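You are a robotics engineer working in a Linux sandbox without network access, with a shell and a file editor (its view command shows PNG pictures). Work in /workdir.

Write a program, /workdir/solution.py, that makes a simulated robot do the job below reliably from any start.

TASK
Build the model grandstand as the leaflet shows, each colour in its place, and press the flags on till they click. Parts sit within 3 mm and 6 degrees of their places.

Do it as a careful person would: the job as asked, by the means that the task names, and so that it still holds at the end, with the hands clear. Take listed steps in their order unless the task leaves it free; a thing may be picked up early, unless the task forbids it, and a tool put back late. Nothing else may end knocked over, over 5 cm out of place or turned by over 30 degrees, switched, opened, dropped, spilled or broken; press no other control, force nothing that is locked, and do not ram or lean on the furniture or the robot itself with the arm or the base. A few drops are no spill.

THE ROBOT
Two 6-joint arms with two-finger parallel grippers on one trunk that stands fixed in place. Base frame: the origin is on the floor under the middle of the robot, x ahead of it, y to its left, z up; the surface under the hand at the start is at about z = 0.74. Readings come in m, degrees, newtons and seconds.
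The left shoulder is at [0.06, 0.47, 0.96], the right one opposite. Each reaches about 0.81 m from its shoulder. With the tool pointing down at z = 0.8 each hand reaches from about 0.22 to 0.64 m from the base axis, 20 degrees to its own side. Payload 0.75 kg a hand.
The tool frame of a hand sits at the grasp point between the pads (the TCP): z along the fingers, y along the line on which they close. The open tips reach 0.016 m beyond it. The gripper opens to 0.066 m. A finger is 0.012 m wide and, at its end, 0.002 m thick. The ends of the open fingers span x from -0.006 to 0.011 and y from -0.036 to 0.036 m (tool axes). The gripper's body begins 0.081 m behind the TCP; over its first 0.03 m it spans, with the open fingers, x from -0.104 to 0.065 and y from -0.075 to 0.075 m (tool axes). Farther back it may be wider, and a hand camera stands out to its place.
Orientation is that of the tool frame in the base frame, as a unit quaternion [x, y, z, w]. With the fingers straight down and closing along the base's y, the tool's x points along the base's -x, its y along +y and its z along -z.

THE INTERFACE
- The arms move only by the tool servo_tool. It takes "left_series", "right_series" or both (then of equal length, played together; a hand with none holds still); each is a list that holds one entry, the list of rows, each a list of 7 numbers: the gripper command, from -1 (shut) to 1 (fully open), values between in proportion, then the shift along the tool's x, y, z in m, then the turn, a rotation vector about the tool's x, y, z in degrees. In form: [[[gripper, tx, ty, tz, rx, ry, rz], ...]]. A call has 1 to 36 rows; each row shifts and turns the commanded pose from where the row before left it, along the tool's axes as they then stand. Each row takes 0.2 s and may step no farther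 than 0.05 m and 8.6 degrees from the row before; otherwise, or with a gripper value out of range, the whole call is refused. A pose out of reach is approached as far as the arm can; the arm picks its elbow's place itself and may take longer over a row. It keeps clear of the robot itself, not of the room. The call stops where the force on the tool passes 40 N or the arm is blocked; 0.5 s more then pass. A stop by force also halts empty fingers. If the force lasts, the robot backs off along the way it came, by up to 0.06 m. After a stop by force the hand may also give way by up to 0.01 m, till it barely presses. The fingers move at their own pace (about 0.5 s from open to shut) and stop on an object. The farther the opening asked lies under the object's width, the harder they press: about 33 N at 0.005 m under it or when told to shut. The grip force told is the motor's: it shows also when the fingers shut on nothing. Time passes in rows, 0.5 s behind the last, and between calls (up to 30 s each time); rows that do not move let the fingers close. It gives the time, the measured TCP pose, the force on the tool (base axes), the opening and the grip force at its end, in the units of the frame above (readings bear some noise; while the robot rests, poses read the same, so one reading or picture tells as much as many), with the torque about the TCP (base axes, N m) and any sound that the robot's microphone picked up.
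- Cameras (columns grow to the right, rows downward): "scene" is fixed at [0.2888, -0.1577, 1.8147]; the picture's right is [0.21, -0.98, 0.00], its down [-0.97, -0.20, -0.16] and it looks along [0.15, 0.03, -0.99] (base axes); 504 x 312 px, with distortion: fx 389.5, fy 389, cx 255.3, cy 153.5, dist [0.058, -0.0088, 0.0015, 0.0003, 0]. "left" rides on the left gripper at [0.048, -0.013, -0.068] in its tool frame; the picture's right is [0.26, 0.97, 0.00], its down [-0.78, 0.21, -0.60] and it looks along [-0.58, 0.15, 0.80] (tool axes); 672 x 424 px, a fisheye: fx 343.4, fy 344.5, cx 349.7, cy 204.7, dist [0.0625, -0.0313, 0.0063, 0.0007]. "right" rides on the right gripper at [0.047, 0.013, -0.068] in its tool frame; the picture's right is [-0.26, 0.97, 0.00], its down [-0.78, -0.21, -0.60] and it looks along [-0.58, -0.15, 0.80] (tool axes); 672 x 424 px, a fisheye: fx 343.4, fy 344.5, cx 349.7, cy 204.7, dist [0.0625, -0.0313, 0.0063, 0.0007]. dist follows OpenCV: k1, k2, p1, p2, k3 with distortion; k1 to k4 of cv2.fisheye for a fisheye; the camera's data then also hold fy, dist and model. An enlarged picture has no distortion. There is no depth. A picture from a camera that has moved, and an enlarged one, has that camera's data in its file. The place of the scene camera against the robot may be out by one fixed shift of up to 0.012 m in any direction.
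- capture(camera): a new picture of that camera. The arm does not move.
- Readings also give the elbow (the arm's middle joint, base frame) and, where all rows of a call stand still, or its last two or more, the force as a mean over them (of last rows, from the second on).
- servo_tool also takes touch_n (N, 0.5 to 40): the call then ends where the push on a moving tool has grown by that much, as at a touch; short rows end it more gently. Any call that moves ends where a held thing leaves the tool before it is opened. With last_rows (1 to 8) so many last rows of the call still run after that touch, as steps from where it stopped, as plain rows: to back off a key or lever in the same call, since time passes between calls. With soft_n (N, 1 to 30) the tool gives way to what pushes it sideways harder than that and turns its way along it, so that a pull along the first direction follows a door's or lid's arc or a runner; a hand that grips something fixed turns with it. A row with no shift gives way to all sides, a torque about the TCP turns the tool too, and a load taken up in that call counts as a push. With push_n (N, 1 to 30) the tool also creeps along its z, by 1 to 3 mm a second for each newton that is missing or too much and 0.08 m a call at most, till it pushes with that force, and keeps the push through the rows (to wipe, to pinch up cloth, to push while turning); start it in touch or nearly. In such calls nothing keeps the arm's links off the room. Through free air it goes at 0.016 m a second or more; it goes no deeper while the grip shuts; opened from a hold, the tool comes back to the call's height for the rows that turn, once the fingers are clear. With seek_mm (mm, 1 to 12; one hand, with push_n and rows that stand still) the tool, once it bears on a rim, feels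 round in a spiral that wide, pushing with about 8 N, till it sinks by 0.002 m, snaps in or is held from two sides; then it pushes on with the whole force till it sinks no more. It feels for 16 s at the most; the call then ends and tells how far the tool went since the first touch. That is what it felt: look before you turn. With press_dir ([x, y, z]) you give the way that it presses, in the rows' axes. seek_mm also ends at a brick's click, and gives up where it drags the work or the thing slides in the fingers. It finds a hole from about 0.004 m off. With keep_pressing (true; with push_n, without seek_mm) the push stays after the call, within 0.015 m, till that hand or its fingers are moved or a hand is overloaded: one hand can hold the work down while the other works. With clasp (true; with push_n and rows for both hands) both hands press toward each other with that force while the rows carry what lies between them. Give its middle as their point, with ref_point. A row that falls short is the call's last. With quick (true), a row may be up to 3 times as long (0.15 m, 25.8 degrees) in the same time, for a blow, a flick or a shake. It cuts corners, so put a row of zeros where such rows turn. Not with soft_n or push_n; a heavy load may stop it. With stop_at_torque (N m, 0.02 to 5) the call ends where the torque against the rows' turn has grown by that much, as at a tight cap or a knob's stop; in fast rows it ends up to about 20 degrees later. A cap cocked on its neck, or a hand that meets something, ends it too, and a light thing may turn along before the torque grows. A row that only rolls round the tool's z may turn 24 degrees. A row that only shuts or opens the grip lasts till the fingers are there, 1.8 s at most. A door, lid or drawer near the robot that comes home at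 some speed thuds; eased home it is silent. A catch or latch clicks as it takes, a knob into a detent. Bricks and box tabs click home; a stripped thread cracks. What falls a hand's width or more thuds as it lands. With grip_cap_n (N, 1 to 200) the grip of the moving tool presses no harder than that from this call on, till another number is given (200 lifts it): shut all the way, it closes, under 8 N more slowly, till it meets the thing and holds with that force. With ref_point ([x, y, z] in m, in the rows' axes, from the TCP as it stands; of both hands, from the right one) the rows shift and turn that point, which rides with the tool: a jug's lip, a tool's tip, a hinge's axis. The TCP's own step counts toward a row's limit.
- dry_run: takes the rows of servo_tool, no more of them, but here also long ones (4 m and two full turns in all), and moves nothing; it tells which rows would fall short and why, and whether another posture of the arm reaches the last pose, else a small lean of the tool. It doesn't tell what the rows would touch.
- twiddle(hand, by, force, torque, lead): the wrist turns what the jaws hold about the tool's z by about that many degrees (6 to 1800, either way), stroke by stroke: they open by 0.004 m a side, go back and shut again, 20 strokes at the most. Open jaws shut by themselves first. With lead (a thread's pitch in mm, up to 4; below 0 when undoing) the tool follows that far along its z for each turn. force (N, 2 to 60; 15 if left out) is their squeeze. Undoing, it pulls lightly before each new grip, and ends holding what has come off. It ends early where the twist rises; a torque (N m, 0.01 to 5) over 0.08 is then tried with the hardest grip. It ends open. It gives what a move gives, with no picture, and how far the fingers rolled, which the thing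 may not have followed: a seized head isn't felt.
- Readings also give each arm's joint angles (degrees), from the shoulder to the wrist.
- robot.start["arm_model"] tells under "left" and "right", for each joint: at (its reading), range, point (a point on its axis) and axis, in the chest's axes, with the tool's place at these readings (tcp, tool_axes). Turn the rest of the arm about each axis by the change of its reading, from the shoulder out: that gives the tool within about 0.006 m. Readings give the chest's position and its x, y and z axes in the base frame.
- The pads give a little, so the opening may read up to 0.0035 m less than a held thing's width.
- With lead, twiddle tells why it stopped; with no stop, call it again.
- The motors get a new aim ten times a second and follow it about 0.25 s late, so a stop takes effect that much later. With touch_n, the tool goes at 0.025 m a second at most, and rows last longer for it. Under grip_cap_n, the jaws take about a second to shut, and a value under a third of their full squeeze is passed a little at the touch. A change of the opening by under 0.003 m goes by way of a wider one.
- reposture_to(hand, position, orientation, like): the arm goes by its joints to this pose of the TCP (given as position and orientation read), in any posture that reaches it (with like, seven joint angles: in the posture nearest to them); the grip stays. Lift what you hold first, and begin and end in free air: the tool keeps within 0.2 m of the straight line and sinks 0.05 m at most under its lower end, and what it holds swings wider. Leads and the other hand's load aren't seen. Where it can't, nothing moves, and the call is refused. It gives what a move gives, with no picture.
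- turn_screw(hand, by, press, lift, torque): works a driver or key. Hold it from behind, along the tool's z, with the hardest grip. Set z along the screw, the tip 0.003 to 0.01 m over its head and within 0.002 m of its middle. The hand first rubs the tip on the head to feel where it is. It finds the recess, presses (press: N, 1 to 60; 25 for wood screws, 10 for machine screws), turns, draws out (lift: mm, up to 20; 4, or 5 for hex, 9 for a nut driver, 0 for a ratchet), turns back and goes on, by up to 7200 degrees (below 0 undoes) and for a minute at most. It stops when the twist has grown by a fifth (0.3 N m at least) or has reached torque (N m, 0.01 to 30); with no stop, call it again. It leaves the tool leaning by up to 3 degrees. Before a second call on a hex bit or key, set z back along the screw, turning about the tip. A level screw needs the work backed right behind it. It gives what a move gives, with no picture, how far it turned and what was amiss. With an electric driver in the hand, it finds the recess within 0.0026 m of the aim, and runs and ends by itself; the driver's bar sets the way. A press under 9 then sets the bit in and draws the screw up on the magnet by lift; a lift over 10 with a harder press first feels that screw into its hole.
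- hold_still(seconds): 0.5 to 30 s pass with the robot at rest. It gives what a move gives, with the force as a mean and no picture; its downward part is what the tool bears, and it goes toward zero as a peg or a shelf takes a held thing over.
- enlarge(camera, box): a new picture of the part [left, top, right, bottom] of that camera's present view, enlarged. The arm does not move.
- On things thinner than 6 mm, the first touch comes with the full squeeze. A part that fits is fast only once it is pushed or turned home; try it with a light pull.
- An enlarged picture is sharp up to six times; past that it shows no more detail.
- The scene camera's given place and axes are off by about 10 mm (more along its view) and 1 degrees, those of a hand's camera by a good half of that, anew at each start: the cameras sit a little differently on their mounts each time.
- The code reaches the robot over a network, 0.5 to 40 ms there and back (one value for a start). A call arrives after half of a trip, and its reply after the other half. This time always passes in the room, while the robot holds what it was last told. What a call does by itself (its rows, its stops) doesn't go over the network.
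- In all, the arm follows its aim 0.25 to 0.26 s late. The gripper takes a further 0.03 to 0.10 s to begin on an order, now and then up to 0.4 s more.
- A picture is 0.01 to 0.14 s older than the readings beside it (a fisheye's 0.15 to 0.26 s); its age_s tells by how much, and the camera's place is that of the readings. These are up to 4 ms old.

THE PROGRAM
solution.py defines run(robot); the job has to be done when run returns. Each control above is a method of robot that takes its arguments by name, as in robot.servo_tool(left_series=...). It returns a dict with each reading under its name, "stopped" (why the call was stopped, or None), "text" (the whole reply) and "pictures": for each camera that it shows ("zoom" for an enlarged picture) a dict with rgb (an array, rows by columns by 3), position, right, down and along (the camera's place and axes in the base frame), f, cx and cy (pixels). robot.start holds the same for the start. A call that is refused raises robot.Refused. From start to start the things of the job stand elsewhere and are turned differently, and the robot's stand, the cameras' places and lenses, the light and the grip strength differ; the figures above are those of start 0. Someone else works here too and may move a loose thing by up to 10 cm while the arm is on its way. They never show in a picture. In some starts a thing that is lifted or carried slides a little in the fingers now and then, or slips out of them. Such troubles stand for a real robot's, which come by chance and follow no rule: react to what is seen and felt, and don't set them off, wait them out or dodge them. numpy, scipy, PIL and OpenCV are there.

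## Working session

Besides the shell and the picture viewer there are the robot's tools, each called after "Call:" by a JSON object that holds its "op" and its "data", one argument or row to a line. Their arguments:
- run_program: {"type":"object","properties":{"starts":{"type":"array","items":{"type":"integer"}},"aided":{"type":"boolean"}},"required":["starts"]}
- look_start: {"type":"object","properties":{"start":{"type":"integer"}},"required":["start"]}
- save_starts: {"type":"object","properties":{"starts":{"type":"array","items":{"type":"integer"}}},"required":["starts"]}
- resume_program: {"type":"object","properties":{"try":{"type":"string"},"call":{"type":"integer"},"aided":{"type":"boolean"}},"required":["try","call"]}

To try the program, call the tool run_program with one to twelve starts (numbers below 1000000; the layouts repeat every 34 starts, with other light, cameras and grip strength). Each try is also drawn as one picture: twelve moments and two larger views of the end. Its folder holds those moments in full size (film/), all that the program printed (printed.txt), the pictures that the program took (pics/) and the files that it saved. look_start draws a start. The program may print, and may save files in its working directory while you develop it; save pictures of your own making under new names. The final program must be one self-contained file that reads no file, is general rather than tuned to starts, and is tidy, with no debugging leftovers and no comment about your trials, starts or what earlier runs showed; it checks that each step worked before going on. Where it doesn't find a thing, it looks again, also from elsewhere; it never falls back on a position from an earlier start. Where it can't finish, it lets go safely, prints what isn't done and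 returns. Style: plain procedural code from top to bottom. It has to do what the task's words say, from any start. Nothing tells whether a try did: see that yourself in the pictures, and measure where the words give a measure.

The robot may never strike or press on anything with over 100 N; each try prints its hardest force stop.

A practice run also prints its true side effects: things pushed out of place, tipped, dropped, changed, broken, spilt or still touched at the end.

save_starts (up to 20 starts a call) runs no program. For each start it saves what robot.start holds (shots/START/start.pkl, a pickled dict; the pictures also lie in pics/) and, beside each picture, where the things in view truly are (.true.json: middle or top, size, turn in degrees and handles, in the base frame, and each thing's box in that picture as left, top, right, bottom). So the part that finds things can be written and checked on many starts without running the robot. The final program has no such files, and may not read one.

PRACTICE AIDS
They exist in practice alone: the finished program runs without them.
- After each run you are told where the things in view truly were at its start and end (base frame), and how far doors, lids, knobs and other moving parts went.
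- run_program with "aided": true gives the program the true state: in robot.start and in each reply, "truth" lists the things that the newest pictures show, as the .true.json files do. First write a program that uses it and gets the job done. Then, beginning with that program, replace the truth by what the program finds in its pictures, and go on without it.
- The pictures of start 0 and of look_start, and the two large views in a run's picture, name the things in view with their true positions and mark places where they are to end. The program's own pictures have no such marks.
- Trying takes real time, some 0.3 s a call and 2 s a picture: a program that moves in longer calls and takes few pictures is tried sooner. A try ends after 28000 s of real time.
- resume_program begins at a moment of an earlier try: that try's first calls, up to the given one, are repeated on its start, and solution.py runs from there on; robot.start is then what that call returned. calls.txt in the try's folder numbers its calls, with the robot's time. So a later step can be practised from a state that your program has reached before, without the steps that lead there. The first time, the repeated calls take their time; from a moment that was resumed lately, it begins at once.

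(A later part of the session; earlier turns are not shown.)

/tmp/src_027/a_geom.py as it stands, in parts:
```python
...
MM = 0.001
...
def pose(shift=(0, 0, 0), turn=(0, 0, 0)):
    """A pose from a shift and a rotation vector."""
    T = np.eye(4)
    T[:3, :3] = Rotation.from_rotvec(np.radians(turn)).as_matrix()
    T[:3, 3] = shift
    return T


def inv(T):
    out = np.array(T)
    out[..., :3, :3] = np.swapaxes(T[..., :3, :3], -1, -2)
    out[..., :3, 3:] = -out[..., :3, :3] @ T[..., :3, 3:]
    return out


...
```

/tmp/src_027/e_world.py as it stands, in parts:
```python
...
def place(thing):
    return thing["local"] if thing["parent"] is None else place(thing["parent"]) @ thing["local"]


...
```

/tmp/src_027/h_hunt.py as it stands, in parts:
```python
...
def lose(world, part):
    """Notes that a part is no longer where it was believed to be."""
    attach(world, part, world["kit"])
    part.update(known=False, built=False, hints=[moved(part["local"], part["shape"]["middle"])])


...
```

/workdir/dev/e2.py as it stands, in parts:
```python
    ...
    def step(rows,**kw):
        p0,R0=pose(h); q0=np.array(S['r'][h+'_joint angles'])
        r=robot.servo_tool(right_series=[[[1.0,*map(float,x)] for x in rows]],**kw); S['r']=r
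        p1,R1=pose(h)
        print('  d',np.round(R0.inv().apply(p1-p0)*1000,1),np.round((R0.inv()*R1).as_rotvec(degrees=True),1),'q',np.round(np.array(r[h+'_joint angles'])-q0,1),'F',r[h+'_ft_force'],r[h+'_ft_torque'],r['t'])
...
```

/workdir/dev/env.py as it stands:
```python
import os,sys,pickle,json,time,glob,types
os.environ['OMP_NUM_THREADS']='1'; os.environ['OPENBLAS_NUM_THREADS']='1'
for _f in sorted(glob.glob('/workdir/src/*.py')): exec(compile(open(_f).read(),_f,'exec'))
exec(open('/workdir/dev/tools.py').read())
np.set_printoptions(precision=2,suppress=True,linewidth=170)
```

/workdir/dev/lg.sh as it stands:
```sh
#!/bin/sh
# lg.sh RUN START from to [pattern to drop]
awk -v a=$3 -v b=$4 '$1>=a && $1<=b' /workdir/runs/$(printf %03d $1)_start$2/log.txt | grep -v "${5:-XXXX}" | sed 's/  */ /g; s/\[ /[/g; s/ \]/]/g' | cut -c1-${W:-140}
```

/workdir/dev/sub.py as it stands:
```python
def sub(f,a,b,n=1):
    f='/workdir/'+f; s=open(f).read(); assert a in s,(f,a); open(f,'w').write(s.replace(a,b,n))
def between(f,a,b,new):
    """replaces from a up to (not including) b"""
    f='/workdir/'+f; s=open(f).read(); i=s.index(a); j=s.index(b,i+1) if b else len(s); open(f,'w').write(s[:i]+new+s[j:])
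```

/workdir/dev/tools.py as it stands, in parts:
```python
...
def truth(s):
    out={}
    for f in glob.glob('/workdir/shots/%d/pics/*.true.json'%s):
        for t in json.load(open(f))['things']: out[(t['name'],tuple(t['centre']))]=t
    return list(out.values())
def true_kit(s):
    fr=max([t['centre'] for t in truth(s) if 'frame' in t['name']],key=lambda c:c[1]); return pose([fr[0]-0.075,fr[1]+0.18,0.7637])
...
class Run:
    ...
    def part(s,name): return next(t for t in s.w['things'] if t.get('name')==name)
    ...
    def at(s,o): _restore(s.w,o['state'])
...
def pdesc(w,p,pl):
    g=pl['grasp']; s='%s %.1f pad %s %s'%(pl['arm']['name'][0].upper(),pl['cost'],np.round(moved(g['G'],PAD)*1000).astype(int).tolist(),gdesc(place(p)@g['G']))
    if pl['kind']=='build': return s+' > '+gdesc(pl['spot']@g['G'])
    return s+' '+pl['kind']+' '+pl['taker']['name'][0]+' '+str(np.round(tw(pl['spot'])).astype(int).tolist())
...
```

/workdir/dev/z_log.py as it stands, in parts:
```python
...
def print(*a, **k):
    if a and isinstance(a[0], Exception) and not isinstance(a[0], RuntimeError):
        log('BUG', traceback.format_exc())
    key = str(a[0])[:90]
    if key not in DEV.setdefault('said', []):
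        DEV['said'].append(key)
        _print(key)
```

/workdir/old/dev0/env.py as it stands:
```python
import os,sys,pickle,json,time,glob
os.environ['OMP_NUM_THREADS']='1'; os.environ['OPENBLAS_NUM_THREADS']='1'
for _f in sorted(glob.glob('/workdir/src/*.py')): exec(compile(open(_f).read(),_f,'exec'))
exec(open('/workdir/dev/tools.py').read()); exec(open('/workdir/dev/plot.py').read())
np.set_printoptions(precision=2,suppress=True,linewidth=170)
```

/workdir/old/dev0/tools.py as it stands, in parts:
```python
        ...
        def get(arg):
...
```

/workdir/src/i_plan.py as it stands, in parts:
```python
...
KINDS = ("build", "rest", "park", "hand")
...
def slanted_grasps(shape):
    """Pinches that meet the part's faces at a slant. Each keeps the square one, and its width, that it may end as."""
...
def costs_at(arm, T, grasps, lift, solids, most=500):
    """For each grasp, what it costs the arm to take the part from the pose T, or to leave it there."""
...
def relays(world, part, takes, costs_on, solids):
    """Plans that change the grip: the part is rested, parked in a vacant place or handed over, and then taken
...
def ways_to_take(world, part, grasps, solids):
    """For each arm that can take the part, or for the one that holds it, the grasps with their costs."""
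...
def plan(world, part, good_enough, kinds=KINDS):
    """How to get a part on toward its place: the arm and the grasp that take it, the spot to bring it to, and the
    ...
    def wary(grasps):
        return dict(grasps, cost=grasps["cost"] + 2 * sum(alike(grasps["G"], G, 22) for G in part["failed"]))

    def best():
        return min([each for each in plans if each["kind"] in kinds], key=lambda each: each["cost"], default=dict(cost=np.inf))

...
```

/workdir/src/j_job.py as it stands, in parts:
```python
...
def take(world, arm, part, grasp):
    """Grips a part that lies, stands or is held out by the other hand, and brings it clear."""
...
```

```bash
cd /workdir && cat > /tmp/t2.py <<'EOF'
exec(open('/workdir/dev/env.py').read())
for s in range(20):
    if not glob.glob('/workdir/shots/%d'%s): continue
    K=true_kit(s)
    print(s,np.round(K[:2,3],3),[(t['name'][:4],np.round((np.array(t['centre'])-K[:3,3])*1000).astype(int).tolist(),round(t['yaw']),t.get('tilt')) for t in truth(s) if 'figure' in t['name'] or 'flag' in t['name']])
EOF
python /tmp/t2.py; head -c 1500 runs/027_start47/printed.txt; ls runs/027_start47
```

```text
0 [ 0.52 -0.07] [('spec', [-126, 20, -4], 94, 0), ('spec', [-41, -468, -10], 61, 0), ('spec', [-56, -172, -4], -173, 0)]
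1 [ 0.42 -0.07] [('spec', [31, -516, -10], 69, 0), ('spec', [-138, 43, -4], 131, 0), ('spec', [-132, 76, -4], 94, 0)]
2 [ 0.47 -0.03] [('spec', [-91, -90, -4], 93, 0), ('spec', [-93, 24, -4], -168, 0), ('spec', [185, -235, -10], -15, 0)]
3 [ 0.47 -0.07] [('spec', [6, -487, -10], 177, 0), ('spec', [-118, -150, -4], 158, 0), ('spec', [-186, -332, -4], -29, 0)]
4 [ 0.47 -0.12] [('spec', [-216, -347, -15], 98, 92), ('spec', [-168, 46, -4], 43, 0)]
5 [ 0.47 -0.07] [('spec', [-56, -238, -4], 53, 0), ('spec', [-185, 66, -4], 140, 0), ('spec', [-186, -17, -4], 26, 0)]
6 [ 0.52 -0.12] [('spec', [-175, -166, -4], -132, 0), ('spec', [-19, -523, -10], 38, 0), ('spec', [-115, -99, -4], -103, 0)]
7 [ 0.47 -0.03] [('spec', [73, -334, -4], -3, 0), ('spec', [-189, -31, -4], 43, 0), ('spec', [-205, -232, -7], -82, 23)]
8 [ 0.47 -0.03] [('spec', [-183, -442, -10], -6, 0), ('spec', [-127, -312, -4], -118, 0), ('spec', [-31, -472, -10], 10, 0)]
9 [ 0.47 -0.07] [('spec', [-9, -487, -10], -64, 0), ('spec', [-181, -422, -4], -10, 0), ('spec', [-144, -350, -4], 13, 0)]
10 [ 0.47 -0.03] [('spec', [-160, -455, -15], 162, 92), ('spec', [13, -489, -10], 64, 0), ('spec', [-175, -42, -4], -180, 0)]
11 [ 0.47 -0.07] [('spec', [164, -342, -17], 92, 90), ('spec', [-125, -418, -4], -102, 0), ('spec', [-183, 86, -4], 18, 0)]
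12 [ 0.47 -0.07] [('spec', [-51, -470, -10], 92, 0), ('spec', [-121, 46, -4], -7, 0), ('spec', [-194, -96, -4], -50, 0)]
13 [ 0.52 -0.07] [('spec', [-187, -262, -4], 33, 0), ('spec', [-117, -116, -4], -72, 0), ('spec', [156, -329, -17], 116, 90)]
14 [ 0.52 -0.03] [('spec', [-213, -214, -10], -69, 0), ('spec', [-178, -494, -10], 115, 0), ('spec', [145, -381, -7], 124, 21)]
15 [ 0.47 -0.03] [('spec', [-183, -487, -10], -164, 0), ('spec', [-214, -62, -10], 51, 0)]
16 [ 0.47 -0.03] [('spec', [164, -221, -10], -153, 0), ('spec', [19, -518, -10], -164, 0), ('spec', [-184, -291, -4], -111, 0)]
17 [ 0.47 -0.03] [('spec', [-144, 19, -4], 124, 0), ('spec', [-114, -137, -4], 34, 0), ('spec', [-40, -467, -10], -14, 0)]
18 [ 0.47 -0.03] [('spec', [-125, -156, -4], -17, 0), ('spec', [-89, -499, -10], 43, 0), ('spec', [-189, 45, -4], -65, 0)]
19 [ 0.47 -0.03] [('spec', [-152, -82, -4], 85, 0), ('spec', [-176, -330, -4], 126, 0), ('spec', [-92, 19, -4], 52, 0)]
the right arm was stopped: stopped in row 6 (right hand): the force on the tool passed its
the right arm was stopped: stopped in row 5 (right hand): the force on the tool passed its
the right arm was stopped: stopped in row 4 (right hand): the force on the tool passed its
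the right arm was stopped: stopped in row 8 (right hand): the force on the tool passed its
the right arm was stopped: stopped in row 7 (right hand): the force on the tool passed its
the yellow board is no longer where it was
the green board is no longer where it was
the fingers don't get to the front right post
the orange figure is no longer where it was
the fingers don't get to the orange figure
the left flag is no longer where it was
the left flag is not to be seen
 "solution.py", line 1196, in send
    reply = world["robot"].servo_tool(**{arm["name"] + "_series": [rows[first:first + 36]]})
  File "solution.py", line 2423, in call
    raise Cap()
<run_path>.Cap

calls.txt
data.pkl
drives.pkl
film
film.png
log.txt
obs.pkl
pics
printed.txt
solution.py
```

```bash
cd /workdir && cat > /tmp/e3.py <<'EOF'
exec(open('/workdir/dev/sub.py').read())
between('src/i_plan.py','def plan(world','    def wary','''def plan(world, part, good_enough, kinds=KINDS):
    """How to get a part on toward its place: the arm and the grasp that take it, the spot to bring it to, and the
    cost, which is infinite if there is no way. Unless it can go straight there at a cost that is good enough,
    changes of grip are weighed too, after them slanted grasps, and last any move that leaves it easier to take."""
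''')
between('src/i_plan.py','    if best()["cost"] > good_enough:',None,'''    socketed = not part["shape"]["stands"] and part["parent"] is world["kit"] and place(part)[2, 2] > 0.9
    if best()["cost"] > good_enough:
        placing = grasps["cost"] + [np.min([costs_at(arm, goal, grasps, lift, solids, 400) for goal in goals], 0) for arm in world["arms"]]
        plans += relays(world, part, takes, placing, solids)
        if best()["cost"] > 18 and part["parent"] is world["kit"] and not socketed:
            slanted = ways_to_take(world, part, wary(slanted_grasps(part["shape"])), solids)
            plans += relays(world, part, slanted, placing, solids)
            takes += slanted
    if best()["cost"] > (20 if part["shape"]["stands"] else 30) and not socketed:
        handy = np.where((grasps["G"][:, 2, 2] < -0.6) | (not part["shape"]["stands"]), 12 + grasps["cost"], np.inf)
        plans += relays(world, part, takes, [handy] * 2, solids)
    return best()
''')
between('src/j_job.py','        for each in gone + [each','    lose(world, part)\n    part["steps"] += 3','''        steps = [plan(world, each, 0, ["rest"]) for each in gone]
        if steps and np.isfinite([step["cost"] for step in steps]).all():
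            return gone[0], steps[0]
''')
EOF
python /tmp/e3.py; cat > /tmp/t1.py <<'EOF'
exec(open('/workdir/dev/env.py').read())
R=Run(27,37)
w=R.w; p=w['parts'][2]
o=[o for o in R.obs if o.get('step') and o['index']>=140][0]; R.at(o)
for a in w['arms']: a['grasp']=None
p['local']=pose(np.array([108.01,-206.31,-7.2])*MM,(-89.97,-0.31,-0.05)); p['known']=True
for k in range(5):
    t=time.time(); pl=plan(w,p,7); print(pdesc(w,p,pl) if 'grasp' in pl else None,'%.1f s'%(time.time()-t))
    if 'grasp' not in pl or pl['kind']=='build': break
    for a in w['arms']: a['held']=None; a['grasp']=None
    if pl['kind']=='hand':
        a=pl['taker']; a['held']=p; a['grasp']=pl['regrasp']; p['parent']=a['hand']; p['local']=inv(pl['regrasp']['G'])
    else:
        p['parent']=w['kit']; p['local']=inv(place(w['kit']))@pl['spot']
EOF
python /tmp/t1.py
```

```text
R 21.0 pad [0, -2, 26] tilt 15 az 0 hand l [348, 17, 941, 0, -112, 43] 9.6 s
L 5.7 pad [0, 0, 30] tilt 0 az 57 hand r [337, 11, 902, 0, -38, 61] 1.1 s
R 0.4 pad [-26, 0, 25] tilt 34 az -53 > tilt 0 az -28 0.0 s
```

```bash
cd /workdir && for d in runs/0*; do if [ -f $d/log.txt ]; then n=$(grep -c "STEP" $d/log.txt); e=$(grep -c "experiment\|mkdrop\|DROPS" $d/solution.py); l=$(grep -n "REPLY.*held thing left" $d/log.txt | awk '{print $2}' | tr '\n' ' '); c=$(tail -1 $d/log.txt | cut -c1-30); echo "$(basename $d) steps $n exp $e  left: $l | $c"; fi; done | awk '$3>3' | tail -70
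```

```text
020_start1 steps 10 exp 2  left:  |  380  421.6 cpu 43
020_start3 steps 14 exp 2  left:  |  409  515.6 cpu 45
021_start12 steps 7 exp 1  left:  |  202  308.9 cpu 32
021_start2 steps 7 exp 1  left:  |  196  308.4 cpu 35
022_start1 steps 17 exp 1  left:  |  494  775.9 cpu 133
022_start2 steps 20 exp 1  left:  |  751 1181.8 cpu 102
023_start0 steps 40 exp 1  left:  | 1891 3884.5 cpu 794
023_start10 steps 41 exp 1  left:  |  972 1586.3 cpu 170
023_start13 steps 36 exp 1  left:  | 1493 2819.7 cpu 373
023_start14 steps 36 exp 1  left:  | 1016 1623.5 cpu 179
023_start3 steps 30 exp 1  left:  |  519  832.8 cpu 83
023_start4 steps 34 exp 1  left: 375  |  587  938.9 cpu 99
023_start5 steps 26 exp 1  left: 163  |  856 1385.0 cpu 154
023_start9 steps 25 exp 1  left:  |  906 1567.0 cpu 168
025_start14 steps 12 exp 2  left:  |  504  867.5 cpu 129
026_start1 steps 30 exp 3  left:  | 1501 2982.2 cpu 586
026_start10 steps 27 exp 3  left:  |  945 1697.0 cpu 244
026_start11 steps 21 exp 3  left:  |  719 1259.3 STEP back right po
026_start12 steps 29 exp 3  left: 218 509  | 1021 1949.1 cpu 308
026_start15 steps 27 exp 3  left:  | 1002 1921.5 cpu 306
026_start16 steps 27 exp 3  left:  |  950 1667.0 cpu 246
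026_start17 steps 21 exp 3  left:  |  747 1205.1 PLAN roof left 0.5
026_start18 steps 26 exp 3  left:  |  955 1764.4 cpu 281
026_start19 steps 28 exp 3  left:  | 1002 1757.1 cpu 240
026_start2 steps 24 exp 3  left:  |  793 1332.7   fit 793 L base p
026_start7 steps 25 exp 3  left:  |  790 1265.4    drive l 23 free
026_start8 steps 24 exp 3  left:  |  822 1560.6 cpu 304
027_start34 steps 25 exp 1  left:  |  900 1435.1 cpu 171 mem 355
027_start35 steps 23 exp 1  left:  |  764 1277.9 cpu 165 mem 729
027_start37 steps 14 exp 1  left: 121  |  409  740.9 cpu 130 mem 1132
027_start38 steps 25 exp 1  left:  |  860 1452.2 cpu 182 mem 414
027_start40 steps 27 exp 1  left:  | 1058 1823.8 cpu 297 mem 726
027_start41 steps 24 exp 1  left:  |  854 1360.8 cpu 157 mem 356
027_start42 steps 24 exp 1  left:  |  914 1416.8 cpu 175 mem 356
027_start45 steps 23 exp 1  left:  |  852 1432.1 cpu 229 mem 418
027_start47 steps 52 exp 1  left:  | 1351 2565.8 cpu 614 mem 842
027_start49 steps 22 exp 1  left:  |  819 1350.4 cpu 170 mem 415
```

```bash
cd /workdir && W=190 dev/lg.sh 27 34 228 300 'base plate\| kit \|frame score' | head -90
```

```text
 228 369.2 drive l 16 free miss [-1.34 -0.63 2.73] 0.67 F [6.5 -2.5 4.6] w 65.8
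 229 370.2 fingers r 44.0 -> 44.0
 230 376.4 drive r 26 free miss [1.27 -0.63 -1.54] 0.25 F [-6.6 -8.4 5.6] w 44.0
 231 376.4 fit 231 R white row score 0.82 n 500 strain 1.0 d [-0.76 0.3 -0.96 0.13 0.98 0.19] sd [0.12 0.77 0.33 0.13 0.62 0.08]
 232 377.7 drive r 1 free miss [1.13 -0.41 -0.84] 0.56 F [-7.1 -10.8 4.6] w 44.0
 233 378.8 drive r 1 free miss [1.2 -0.97 -0.97] 0.46 F [-1.7 -2.7 -1.3] w 44.0
 234 379.9 drive r 1 free miss [0.52 0.61 0.45] 0.78 F [-0.7 -0.6 -1.1] w 44.0
 235 382.4 drive r 8 free miss [-0.62 -0.64 -0.32] 0.36 F [-7.5 -12.2 4.7] w 44.0
 236 382.4 fit 236 R white row score 0.87 n 403 strain 0.6 d [0.15 0.01 0.01 -0.03 -0.34 0.05] sd [0.07 0.3 0.07 0.05 0.32 0.06]
 237 383.8 drive r 1 free miss [-0.3 -0.7 -0.92] 0.20 F [-8.6 -11.9 5.1] w 44.0
 238 384.9 drive r 1 free miss [-0.17 -0.66 -0.58] 0.40 F [-2.3 -2.1 -1.4] w 44.0
 239 386.0 drive r 1 free miss [-0.05 -0.53 -0.43] 0.26 F [0.9 2. -1.9] w 44.0
 240 387.5 fingers r 0.0 -> 23.0
 241 389.4 drive r 5 CONTACT miss [-0.99 -1.88 -2.78] 0.53 F [9.1 14.5 -9.2] w 23.0
 242 389.4 fit 242 R white row score 0.81 n 366 strain 0.1 d [0.02 -0.18 0.02 0.08 -0.25 -0.18] sd [0.08 0.27 0.07 0.06 0.44 0.07]
 242 389.4 PLAN white row right 4.3 pad [0.06 -14.73 8.47] w 24.0 tilt 44 az 89 build 
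 243 393.5 drive r 15 free miss [0.57 -3.76 -1.44] 0.41 F [2.3 0.3 4.4] w 23.0
 244 399.3 drive l 23 free miss [-0.92 -2.05 0.21] 0.54 F [-3.3 5.1 3.] w 65.8
 244 399.3 fingers l 66.0 -> 65.8
 246 399.3 fit 245 R white row score 0.88 n 366 strain 0.0 d [-0.02 0.02 -0.02 0.02 0.04 0.03] sd [0.08 0.23 0.07 0.06 0.37 0.07]
 246 399.3 fit 246 L white row score 0.64 n 500 strain 1.9 d [0.4 -0.74 0.94 -0.21 -0.2 0.11] sd [0.27 0.1 0.09 0.07 0.31 0.11]
 247 401.7 drive r 5 free miss [-1.83 0.81 -1.24] 0.40 F [-9.5 -6.5 2.2] w 23.0
 248 403.8 drive r 6 free miss [-2.02 2.25 -0.96] 0.26 F [-10.9 -4.3 3.4] w 23.0
 250 403.8 fit 249 R white row score 0.88 n 368 strain 0.1 d [-0.01 0.02 0.01 -0.01 0.05 0.01] sd [0.06 0.17 0.05 0.04 0.26 0.05]
 250 403.8 fit 250 L white row score 0.81 n 500 strain 1.6 d [0.32 -0.4 0.42 -0.12 0.03 0.08] sd [0.16 0.06 0.08 0.05 0.23 0.08]
 250 403.8 off white row [-2.35 2.23 9.71 0.03 0.02 0.23]
 251 405.8 drive r 3 free miss [-0.91 1.94 -0.07] 0.32 F [-9.7 -4.9 2.3] w 23.0
 252 407.9 drive r 6 CONTACT miss [0.63 0.76 3.02] 0.57 F [0.4 0.2 3.5] w 23.0
 254 407.9 fit 253 R white row score 0.85 n 365 strain 0.0 d [-0.02 -0.04 0. -0.03 0.02 0.] sd [0.08 0.25 0.07 0.06 0.41 0.07]
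 254 407.9 fit 254 L white row score 0.73 n 500 strain 1.8 d [0.35 -0.36 0.22 -0.12 -0.01 0.1] sd [0.18 0.06 0.08 0.06 0.31 0.09]
 254 407.9 off white row [0.48 0.88 5.5 0.14 -0.63 0.19]
 255 410.7 drive r 7 CONTACT miss [-0.71 -1.99 -0.56] 0.16 F [-7.5 -2.9 2.9] w 23.0
 257 410.7 fit 256 R white row score 0.87 n 366 strain 0.0 d [-0.05 0.04 0.01 0. 0.15 0.02] sd [0.08 0.25 0.07 0.06 0.41 0.07]
 257 410.7 fit 257 L white row score 0.75 n 500 strain 0.4 d [0.1 0.06 -0.08 -0.06 0.02 0.08] sd [0.17 0.06 0.09 0.06 0.33 0.09]
 257 410.7 off white row [-0.7 -2.38 0.82 -0.11 0.24 0.04]
 258 412.4 drive r 2 CONTACT miss [0.01 0.03 2.48] 0.22 F [-10.8 -5.3 5.1] w 23.0
 260 412.4 fit 259 R white row score 0.87 n 365 strain 0.0 d [-0.01 0.04 -0. -0.03 0.09 -0.02] sd [0.09 0.26 0.07 0.06 0.4 0.07]
 260 412.4 fit 260 L white row score 0.78 n 500 strain 1.6 d [0.3 -0.5 0.3 -0. -0.16 0.04] sd [0.17 0.06 0.09 0.06 0.32 0.09]
 260 412.4 off white row [-0.41 0.09 0.46 0.2 -0.1 0.21]
 261 414.4 drive r 3 CONTACT miss [0.27 0.43 4.01] 0.53 F [-9.6 -7. 7.4] w 23.0
 263 414.4 fit 262 R white row score 0.87 n 364 strain 0.1 d [-0.01 -0.01 -0.08 -0.32 0.05 0.02] sd [0.09 0.25 0.07 0.06 0.4 0.07]
 263 414.4 fit 263 L white row score 0.77 n 500 strain 1.5 d [0.27 -0.27 0.05 -0.08 -0.03 0.08] sd [0.17 0.06 0.09 0.06 0.31 0.09]
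 263 414.4 off white row [0.19 0.56 0.21 0.06 -0.35 0.17]
 264 415.9 drive r 1 CONTACT miss [-0.14 1.11 0.53] 0.41 F [8.6 4. -0.3] w 23.0
 265 416.9 fingers r 44.0 -> 43.7
 266 419.4 drive r 8 free miss [-1. -0.89 0.14] 0.38 F [9.9 6.3 -5.6] w 44.0
 268 419.4 fit 267 R white row score 0.22 n 500 strain 15.4 d [-1.76 0.3 0.67 0.48 -0.95 5.23] sd [0.33 0.78 0.42 0.2 1.07 0.15]
 268 419.4 fit 268 L white row score 0.36 n 500 strain 15.0 d [-2.18 -1.09 -1.41 0.21 -3.84 2.23] sd [0.54 0.15 0.26 0.17 0.58 0.35]
 268 419.4 fit 267 R white row score 0.88 n 500 strain 8.6 d [-8.49 -0.28 2.22 -0.48 -6.41 0.48] sd [0.12 0.59 0.23 0.1 0.59 0.04]
 268 419.4 fit 268 L white row score 0.73 n 500 strain 1.7 d [0.08 -0.44 0.32 -0.04 -0.48 -0.02] sd [0.14 0.06 0.08 0.05 0.36 0.07]
 268 419.4 fit 268 L white row score 0.75 n 500 strain 9.1 d [-8.29 -0.69 2.51 -0.5 -8.14 0.53] sd [0.28 0.08 0.15 0.1 0.47 0.15]
 268 419.4 fit 267 R white row score 0.86 n 500 strain 1.8 d [-0.01 -0.14 -0.02 -0.02 0.55 -0.03] sd [0.08 0.2 0.1 0.06 0.33 0.04]
 268 419.4 off white row [-5.05 -1.49 4.78 -0.02 -7.38 0.14]
 269 428.2 drive l 32 free miss [-3.33 -1.84 -0.1] 0.87 F [-12.8 7.6 -0.1] w 65.8
 269 428.2 fingers l 66.0 -> 65.8
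 270 432.0 drive r 13 free miss [0.31 -1.52 0.] 0.47 F [5.3 6.2 -3.4] w 44.0
 271 432.9 fingers r 66.0 -> 66.0
 273 432.9 fit 272 L white row score 0.28 n 500 strain 3.9 d [-0.26 -1.76 0.48 1.13 -0.65 -0.01] sd [0.3 0.33 0.64 0.4 0.9 0.1]
 273 432.9 fit 273 R white row score 0.56 n 500 strain 16.3 d [-3.26 0.27 0.54 1.76 -3.18 1.22] sd [0.3 0.14 0.4 0.31 1.07 0.18]
 273 432.9 fit 272 L white row score 0.76 n 500 strain 6.4 d [-5.22 -1.56 4.44 -0.18 -7.68 0.15] sd [0.14 0.2 0.32 0.16 0.34 0.06]
 273 432.9 fit 273 R white row score 0.86 n 500 strain 1.9 d [0.24 0.05 0.27 0.18 0. -0.04] sd [0.09 0.05 0.14 0.1 0.31 0.05]
 273 432.9 fit 273 R white row score 0.86 n 500 strain 6.3 d [-4.94 -1.5 4.6 0.11 -7.65 0.17] sd [0.15 0.06 0.19 0.21 0.68 0.09]
 273 432.9 fit 272 L white row score 0.76 n 500 strain 1.7 d [-0.19 0.1 0.17 -0.15 -0.09 -0.04] sd [0.09 0.1 0.16 0.09 0.31 0.04]
 273 432.9 off white row [-5.08 -1.45 4.73 -0.02 -7.7 0.1]
 274 440.1 drive l 26 free miss [-1.87 0.43 -1.36] 0.80 F [2.2 -1.5 4.3] w 65.8
 274 440.1 fingers l 66.0 -> 65.8
 275 445.2 drive r 20 free miss [-1.41 -1.21 0.29] 0.19 F [-17.5 -8.7 -4.1] w 66.0
 275 445.2 fingers r 66.0 -> 66.0
 277 445.2 fit 276 L white row score 0.39 n 500 strain 3.4 d [-0.99 0.03 -0.39 -1.14 -1.94 -0.87] sd [0.39 0.84 0.35 0.15 1.04 0.12]
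 277 445.2 fit 277 R white row score 0.28 n 500 strain 2.8 d [1.27 0.22 0.34 1.25 1.06 -0.31] sd [0.32 0.2 0.51 0.35 0.89 0.13]
 277 445.2 fit 276 L white row score 0.85 n 500 strain 6.5 d [-5.24 -1.57 4.67 -0.05 -7.12 0.16] sd [0.16 0.54 0.21 0.08 0.48 0.06]
 277 445.2 fit 277 R white row score 0.78 n 500 strain 1.0 d [0.02 0.3 -0.09 -0.01 -0.07 -0.02] sd [0.11 0.08 0.15 0.08 0.27 0.05]
 277 445.2 fit 277 R white row score 0.77 n 500 strain 6.2 d [-5.22 -1.22 4.45 -0.02 -7.26 0.1] sd [0.15 0.12 0.24 0.14 0.33 0.08]
 277 445.2 fit 276 L white row score 0.85 n 500 strain 1.2 d [0.02 -0.27 0.28 -0.04 -0.02 0.05] sd [0.09 0.24 0.11 0.05 0.27 0.04]
 277 445.2 off white row [-5.21 -1.42 4.71 -0.06 -7.23 0.15]
 277 445.2 off white row [-5.21 -1.42 4.71 -0.06 -7.23 0.15]
 277 445.2 NOT CONFIRMED white row
 277 445.2 TROUBLE the white row doesn't sit right
 277 445.2 STEP white row
 278 451.3 drive l 19 free miss [1.74 0.34 0.19] 0.46 F [6.5 -2.9 2.7] w 65.8
 279 457.5 drive r 26 free miss [-0.25 0.32 2.63] 0.51 F [7.4 2.4 3.1] w 66.0
 279 457.5 hunting white row [510.8 -78.59 810.92]
 280 461.6 drive r 15 free miss [-1.62 -0.86 -5.52] 0.13 F [-12.5 -2.9 1.6] w 66.0
 280 461.6 fingers r 66.0 -> 66.0
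 283 465.9 drive r 14 free miss [-0.77 1.89 -0.45] 0.77 F [-6.4 -13.9 -3.5] w 66.0
 283 465.9 fingers r 66.0 -> 66.0
 285 465.9 HUNT white row True [-5.44 -1.92 37.62 -0.06 -7.59 0.03]
 285 465.9 PLAN white row right 4.7 pad [0. -14.4 9.] w 24.0 tilt 16 az 63 build 
 286 473.2 fingers r 44.0 -> 44.0
 287 476.6 drive r 12 free miss [-1.85 0.78 -0.66] 0.44 F [1. 2.2 3.] w 44.0
```

```bash
cd /workdir && W=190 dev/lg.sh 27 40 428 500 'base plate\| kit ' | head -120
```

```text
 428 707.0 fingers r 0.0 -> 3.0
 429 709.1 drive r 6 CONTACT miss [-0.36 0.15 1.93] 0.39 F [2.3 -1.5 -5.9] w 3.0
 430 709.1 fit 430 R wall score 0.89 n 60 strain 2.0 d [1.35 -4.52 -0.61 -2.69 -0.82 0.49] sd [0.1 1.2 0.93 0.64 0.08 0.09]
 430 709.1 PLAN wall right 1.0 pad [-0.1 -16.23 95.18] w 4.0 tilt 29 az 89 build 
 431 716.2 drive r 28 free miss [0.14 0.54 -2.79] 0.42 F [2.4 0. 2.7] w 3.0
 432 723.0 drive l 28 free miss [-0.84 -2.12 0.43] 0.41 F [-7.4 4.1 2.7] w 65.9
 432 723.0 fingers l 66.0 -> 65.9
 434 723.0 fit 433 R wall score 0.87 n 57 strain 4.3 d [-0.63 2.72 -0.35 1.26 0.34 -0.3] sd [0.09 0.75 0.79 0.61 0.08 0.09]
 434 723.0 fit 434 L wall score 0.62 n 241 strain 10.9 d [-0.24 1.84 1.35 1.69 0.04 -0.25] sd [0.1 0.3 0.17 0.11 0.1 0.05]
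 435 725.1 drive r 4 free miss [1.86 -3.06 -2.41] 0.73 F [19. 8. -2.9] w 3.0
 436 727.3 drive r 6 free miss [1.7 0.45 0.3] 0.65 F [-8.4 -3.5 0.7] w 3.0
 438 727.3 fit 437 R wall score 0.85 n 56 strain 2.4 d [-0.12 -0.07 -0.03 -0. 0.05 0.01] sd [0.06 0.25 0.27 0.14 0.04 0.04]
 438 727.3 fit 438 L wall score 0.60 n 250 strain 2.9 d [-0.11 0.12 -0.29 0.07 0.03 -0.03] sd [0.09 0.22 0.15 0.08 0.07 0.04]
 438 727.3 fit 437 R wall score 0.95 n 44 strain 1.3 d [8.81 2.8 0.4 1.72 -2.68 -0.32] sd [0.22 5.53 4.02 2.29 0.24 0.2]
 438 727.3 fit 438 L wall score 0.27 n 241 strain 11.0 d [-0.16 17.11 -1.66 3.55 -0.05 -0.29] sd [0.12 0.55 0.18 0.11 0.11 0.08]
 438 727.3 fit 438 L wall score 0.72 n 252 strain 0.3 d [0.27 2.7 0.14 0.28 0.18 -0.35] sd [0.1 0.48 0.2 0.09 0.1 0.05]
 438 727.3 fit 437 R wall score 0.75 n 58 strain 13.8 d [-0.51 -0.79 -0.36 -0.04 -0.08 0.16] sd [0.07 0.39 0.27 0.12 0.04 0.05]
 438 727.3 off wall [2.15 2.19 15.65 0.13 -0.34 0.05]
 439 729.2 drive r 2 free miss [0.18 0.6 -1.1] 0.17 F [19. 10.1 -3.1] w 3.0
 440 731.2 drive r 5 CONTACT miss [-0.41 1.42 2.52] 0.28 F [1.7 2.3 4.4] w 3.0
 442 731.2 fit 441 R wall score 0.81 n 58 strain 0.2 d [-0.17 0.38 0.12 0.28 0.15 -0.14] sd [0.09 0.69 0.62 0.55 0.07 0.09]
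 442 731.2 fit 442 L wall score 0.58 n 225 strain 14.7 d [0.16 -1.35 -0.27 -1.21 0.14 -0.02] sd [0.1 0.34 0.19 0.09 0.08 0.04]
 442 731.2 fit 441 R wall score 0.81 n 58 strain 0.2 d [-0.16 2.14 1.77 2.07 0.29 -0.31] sd [0.16 3.09 3.29 1.51 0.2 0.18]
 442 731.2 fit 442 L wall score 0.39 n 227 strain 1.5 d [0.08 -2.05 -1.8 -1.21 -0.14 0.18] sd [0.1 0.4 0.26 0.13 0.11 0.05]
 442 731.2 fit 442 L wall score 0.68 n 216 strain 1.5 d [-0.75 1.78 -0.42 -1.83 0.45 0.68] sd [0.26 0.94 0.38 0.1 0.11 0.09]
 442 731.2 fit 441 R wall score 0.58 n 38 strain 3.0 d [0.33 0.93 0.44 0.02 -0.1 -0.11] sd [0.11 0.6 0.33 0.13 0.06 0.07]
 442 731.2 off wall [0.17 4.52 10.02 -1.74 -0.07 0.71]
 443 735.1 drive r 12 CONTACT miss [0.28 2. 3.9] 0.43 F [3. 1.2 6.2] w 3.0
 445 735.1 fit 444 R wall score 0.82 n 45 strain 2.8 d [-0.31 -2.97 -0.49 -1.53 0.07 0.03] sd [0.1 0.81 0.62 0.6 0.08 0.1]
 445 735.1 fit 445 L wall score 0.50 n 218 strain 6.6 d [-0. 0.09 -0.49 -0.37 -0.07 0.2] sd [0.11 0.44 0.21 0.12 0.1 0.05]
 445 735.1 fit 444 R wall score 0.90 n 48 strain 1.6 d [10.56 -6.97 -1.29 -4.19 -3.85 0.26] sd [0.23 5.46 4.09 2.2 0.26 0.19]
 445 735.1 fit 445 L wall score 0.34 n 258 strain 5.2 d [0.08 9.94 1.65 4.45 0.13 -0.4] sd [0.11 0.64 0.26 0.13 0.12 0.07]
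 445 735.1 fit 445 L wall score 0.64 n 224 strain 0.2 d [-0.53 -1.66 -0.71 -1.74 0.44 0.35] sd [0.24 0.98 0.38 0.11 0.12 0.08]
 445 735.1 fit 444 R wall score 0.72 n 44 strain 6.4 d [0.21 0.58 0.33 0.04 -0.3 -0.08] sd [0.08 0.58 0.32 0.14 0.05 0.06]
 445 735.1 off wall [0.41 -0.92 10.19 -1.57 -0.06 0.16]
 446 739.1 drive r 12 CONTACT miss [0.13 1.96 5.01] 0.59 F [-0.1 0.5 5.9] w 3.0
 448 739.1 fit 447 R wall score 0.74 n 58 strain 0.7 d [-0.31 -1.36 -0.34 -0.79 0.12 0.13] sd [0.11 1.46 0.66 0.81 0.08 0.11]
 448 739.1 fit 448 L wall score 0.61 n 221 strain 4.0 d [0.03 -1.57 -0.65 -0.98 0.18 0.02] sd [0.11 0.46 0.19 0.11 0.09 0.05]
 448 739.1 off wall [0.5 -2.02 10.05 -1.57 -0.34 0.17]
 449 742.8 drive r 12 CONTACT miss [0.33 1.34 4.84] 0.46 F [-0.1 0.2 5.] w 3.0
 451 742.8 fit 450 R wall score 0.67 n 54 strain 1.4 d [-0.16 -2.05 -0.51 -1.18 0.08 -0.06] sd [0.12 1.36 0.62 0.76 0.08 0.12]
 451 742.8 fit 451 L wall score 0.60 n 216 strain 3.6 d [0.09 -1.32 -0.26 -0.89 0.14 0.08] sd [0.11 0.44 0.19 0.11 0.09 0.05]
 451 742.8 fit 450 R wall score 0.92 n 51 strain 1.9 d [10.63 0.57 1.48 -1.01 -3.62 -0.18] sd [0.21 2.96 3.57 1.45 0.21 0.13]
 451 742.8 fit 451 L wall score 0.35 n 253 strain 0.7 d [-0.08 1.46 -1.56 0.93 -0.06 -0.07] sd [0.11 0.61 0.26 0.13 0.12 0.06]
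 451 742.8 fit 451 L wall score 0.62 n 216 strain 0.1 d [-0.35 -3.97 -0.67 -2.19 0.4 0.09] sd [0.3 1.09 0.41 0.11 0.12 0.09]
 451 742.8 fit 450 R wall score 0.64 n 43 strain 2.0 d [0.01 -0.06 0.02 0.02 -0.21 -0.02] sd [0.1 0.47 0.29 0.14 0.06 0.05]
 451 742.8 off wall [0.47 -2.12 9.57 -1.82 -0.48 0.18]
 452 745.2 drive r 4 CONTACT miss [0.45 0.26 2.41] 0.35 F [11.8 4.9 -3.8] w 3.0
 453 746.5 drive r 2 free miss [0. -0.73 0.27] 0.26 F [1.5 -0.2 2.9] w 3.0
 454 748.7 drive r 6 free miss [-0.21 -0.3 -0.71] 0.37 F [-13.8 -4.9 0.9] w 3.0
 456 748.7 fit 455 R wall score 0.80 n 71 strain 3.1 d [1.04 -2.52 -0.68 -1.46 -0.55 -0.74] sd [0.09 0.55 0.52 0.47 0.07 0.07]
 456 748.7 fit 456 L wall score 0.41 n 254 strain 6.6 d [0.13 0.75 0.28 0.48 -0.07 0.13] sd [0.1 0.34 0.2 0.13 0.09 0.05]
 456 748.7 fit 455 R wall score 0.80 n 69 strain 0.2 d [1. -4.69 -1.24 -2.23 -0.57 -0.69] sd [0.19 0.8 2.21 1.13 0.11 0.15]
 456 748.7 fit 456 L wall score 0.32 n 253 strain 3.6 d [0.16 1.28 2.48 -0.17 0.13 0.12] sd [0.1 0.39 0.31 0.18 0.1 0.04]
 456 748.7 fit 456 L wall score 0.60 n 250 strain 4.2 d [0.75 -8.91 -0.62 -0.39 -0.55 -1.03] sd [0.11 0.38 0.21 0.1 0.1 0.04]
 456 748.7 fit 455 R wall score 0.83 n 73 strain 1.6 d [0.03 -0.15 -0.06 -0.03 0.07 0.06] sd [0.07 0.2 0.27 0.13 0.05 0.04]
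 456 748.7 off wall [0. -9.9 14.04 -0.53 -0.35 -1.18]
 457 751.7 drive r 7 free miss [0.83 -0.5 -0.69] 0.48 F [-14.6 -5.1 -0.7] w 3.0
 458 753.8 drive r 6 CONTACT miss [2.63 0.01 3.89] 0.93 F [6.9 1.4 7.2] w 3.0
 460 753.8 fit 459 R wall score 0.83 n 72 strain 1.5 d [-1.92 -0.48 0.05 -0.22 1.11 0.41] sd [0.09 0.48 0.49 0.42 0.07 0.06]
 460 753.8 fit 460 L wall score 0.74 n 248 strain 1.7 d [-0.08 -0.28 -0.31 -0.11 0.05 -0.07] sd [0.07 0.24 0.16 0.08 0.07 0.03]
 460 753.8 off wall [1.53 0.06 11.53 0.09 0.78 -0.39]
 461 756.7 drive r 8 CONTACT miss [2.39 -0.24 4.91] 0.81 F [8.1 1.4 7.6] w 3.0
 463 756.7 fit 462 R wall score 0.80 n 73 strain 0.3 d [-0.23 -0.89 -0.1 -0.47 0.12 0.23] sd [0.09 0.5 0.49 0.43 0.07 0.06]
 463 756.7 fit 463 L wall score 0.74 n 248 strain 1.9 d [-0.1 -0.08 -0.06 -0.06 0.03 -0.08] sd [0.07 0.23 0.16 0.08 0.07 0.03]
 463 756.7 off wall [2.17 -0.14 11.5 0.04 -0.15 -0.48]
 464 759.6 drive r 8 CONTACT miss [1.45 -0.49 5.25] 0.82 F [-10.4 -4.7 6.7] w 3.0
 466 759.6 fit 465 R wall score 0.81 n 73 strain 1.1 d [1.55 0.56 0.26 0.37 -0.88 -0.27] sd [0.09 0.45 0.46 0.4 0.07 0.06]
 466 759.6 fit 466 L wall score 0.74 n 249 strain 1.1 d [-0.08 -0.04 -0.14 -0.08 0.01 -0.05] sd [0.07 0.22 0.15 0.08 0.07 0.03]
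 466 759.6 off wall [1. 0.71 11.28 0.77 -1.03 -0.79]
 467 763.1 drive r 11 CONTACT miss [-0.54 2.57 2.07] 0.51 F [-7.8 -2.3 4.4] w 3.0
 469 763.1 fit 468 R wall score 0.76 n 55 strain 4.8 d [1.14 -3.25 0.03 -1.62 -0.66 -0.05] sd [0.29 0.66 0.57 0.57 0.2 0.09]
 469 763.1 fit 469 L wall score 0.65 n 190 strain 4.2 d [0.2 -0.97 -0.65 -0.85 -0.14 0.03] sd [0.11 0.26 0.18 0.09 0.09 0.04]
 469 763.1 off wall [-0.18 -1.83 7.42 -2.25 -1.24 -0.08]
 470 765.4 drive r 5 CONTACT miss [0.3 0.78 -0.3] 0.26 F [6.8 2.9 -5.1] w 3.0
 470 765.4 TROUBLE the wall doesn't go in
 471 766.3 STEP wall
 471 766.3 PLAN wall right 1.2 pad [0.08 -15.92 95.38] w 4.0 tilt 40 az 90 build 
 472 772.9 drive l 28 free miss [-0.36 -0.03 1.52] 0.17 F [7.2 -2.2 1.7] w 65.9
 473 774.3 drive r 2 free miss [-1.11 -0.41 -2.56] 0.51 F [-8.9 -3.2 1.3] w 3.0
 474 780.8 drive l 27 free miss [-0.06 0.12 -0.36] 0.31 F [-7.9 5.3 4.1] w 65.9
 474 780.8 fingers l 66.0 -> 65.9
 476 780.8 fit 475 R wall score 0.84 n 78 strain 0.1 d [-0.18 -0.44 -0.2 -0.27 0.09 0.19] sd [0.1 0.45 0.5 0.42 0.07 0.06]
 476 780.8 fit 476 L wall score 0.84 n 144 strain 1.5 d [0.12 0.11 0.22 -0.01 0.06 0.06] sd [0.05 0.25 0.15 0.07 0.06 0.03]
 477 782.3 drive r 1 free miss [1. -0.22 0.52] 0.21 F [19.2 6.4 -2.7] w 3.0
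 478 784.6 drive r 7 free miss [1.69 0.45 -0.1] 0.47 F [4.3 1.9 0.8] w 3.0
 480 784.6 fit 479 R wall score 0.74 n 78 strain 2.5 d [-0.12 0.03 0.01 -0. 0.04 -0.] sd [0.06 0.16 0.22 0.11 0.04 0.03]
 480 784.6 fit 480 L wall score 0.87 n 118 strain 3.3 d [-0. 0.18 0.08 -0.01 0.16 0.01] sd [0.08 0.19 0.1 0.04 0.04 0.04]
 480 784.6 off wall [1.25 0.08 15.93 -0.16 -0.14 -0.02]
 481 786.3 drive r 2 free miss [0.51 -0.55 -0.84] 0.56 F [14.4 5. -4.4] w 3.0
 482 788.6 drive r 7 CONTACT miss [1.19 -0.13 4.24] 0.53 F [-1.2 -0.6 6.3] w 3.0
 484 788.6 fit 483 R wall score 0.79 n 78 strain 0.6 d [-1.27 0.22 0.11 0.16 0.76 0.08] sd [0.1 0.46 0.45 0.4 0.07 0.06]
 484 788.6 fit 484 L wall score 0.86 n 153 strain 0.3 d [-0.04 -0.04 -0.08 -0.01 0.04 -0.01] sd [0.05 0.23 0.12 0.05 0.04 0.03]
 484 788.6 off wall [1.31 1.06 11.7 0.56 0.39 -0.45]
 485 791.5 drive r 8 CONTACT miss [-1.05 2.03 2.37] 0.27 F [-4.6 -1.5 4.4] w 3.0
 487 791.5 fit 486 R wall score 0.75 n 59 strain 6.4 d [1.41 -3.78 0. -1.87 -0.8 -0.14] sd [0.28 0.68 0.57 0.58 0.2 0.1]
 487 791.5 fit 487 L wall score 0.79 n 119 strain 3.1 d [-0.02 -0.62 -0.76 -0.32 -0.07 -0.01] sd [0.08 0.3 0.13 0.05 0.06 0.03]
 487 791.5 off wall [0.01 -2.84 8.27 -2.02 -1.11 -0.12]
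 488 795.6 drive r 14 CONTACT miss [0.33 -1.49 -1.81] 0.25 F [-6.7 -2.7 1.9] w 3.0
 490 795.6 fit 489 R wall score 0.73 n 60 strain 3.0 d [1.1 -2.41 0.02 -1.18 -0.64 0.23] sd [0.33 0.67 0.55 0.57 0.23 0.1]
 490 795.6 fit 490 L wall score 0.81 n 96 strain 12.8 d [-0.81 0.54 -0.52 0.87 0.47 -0.2] sd [0.08 0.31 0.13 0.05 0.05 0.03]
 490 795.6 off wall [-0.21 -2.56 3.56 -0.53 -0.27 0.06]
 491 797.6 drive r 4 CONTACT miss [1.76 -1.72 1.07] 0.45 F [-10. -4.2 3.1] w 3.0
 493 797.6 fit 492 R wall score 0.76 n 58 strain 6.4 d [-1.76 -3.37 0.15 -1.63 1.04 0.68] sd [0.3 0.68 0.55 0.57 0.2 0.09]
 493 797.6 fit 493 L wall score 0.85 n 140 strain 10.9 d [-0.64 0.97 -0.63 1.25 0.4 -0.17] sd [0.14 0.35 0.16 0.06 0.06 0.06]
 493 797.6 off wall [0.31 -3.99 -1.09 -0.36 1.03 0.07]
 494 799.1 drive r 1 CONTACT miss [-0.07 -0.04 -0.21] 0.15 F [11.3 3.8 -2.2] w 3.0
 495 800.2 drive r 1 free miss [1.35 -2. -1.46] 0.59 F [10.5 3. -2.8] w 3.0
 496 801.3 drive r 1 free miss [1.07 -1.85 -1.77] 0.77 F [9.7 3. -2.9] w 3.0
 497 802.5 drive r 1 free miss [1.12 -1.87 -1.67] 0.56 F [5. 1.3 -2.5] w 3.0
 498 803.6 drive r 1 free miss [1.13 -1.88 -0.6] 0.39 F [2.9 1. -2.1] w 3.0
 499 804.7 drive r 1 free miss [1.04 -1.18 -1.01] 0.46 F [9.8 2.5 -2.9] w 3.0
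 500 805.9 drive r 1 free miss [1.24 -1.55 0.46] 0.13 F [3.1 1.3 -2.7] w 3.0
```

```bash
cd /workdir && cat dev/v.py; python dev/v.py 27 34 262 263 267 268
```

```text
exec(open('/workdir/dev/env.py').read())
# usage: run start idx[:thing,thing] ...
R=Run(int(sys.argv[1]),int(sys.argv[2])); ims=[]
for a in sys.argv[3:]:
    i=int(a.split(':')[0]); pic=R.pic(i); w=R.w
    later=[o for o in R.obs if o.get('index') is not None and o['index']>i]
    fits=[o for o in R.obs if o.get('index')==i and o.get('thing')]
    im=big(pic,1).copy(); plain=a.endswith('p')
    if not a.endswith(':'):
        for o in {o['thing']:o for o in fits}.values():
            R.at(o); t=R.part(o['thing']); draw(im,view_of(w,pic,t),t['shape'],o['pose'],(255,0,255) if t is not w['kit'] and t is not w['plate'] else (0,255,255),most=500)
        R.pic(i); arm=pic['camera']['parent']['parent']
        draw(im,(pic,place(pic['camera']),[]),finger_tips(arm['width']),place(arm['hand']),(0,255,0))
    if im.shape[0]!=672: im=np.vstack([im,np.zeros((672-im.shape[0],672,3),np.uint8)])
    cv2.putText(im,str(i),(5,20),0,0.7,(255,255,0),2); ims.append(im)
n=len(ims)
tile(ims,min(n,2 if n<=4 else 3),scale=1.0 if n<=2 else 0.8 if n<=4 else 0.66)
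```

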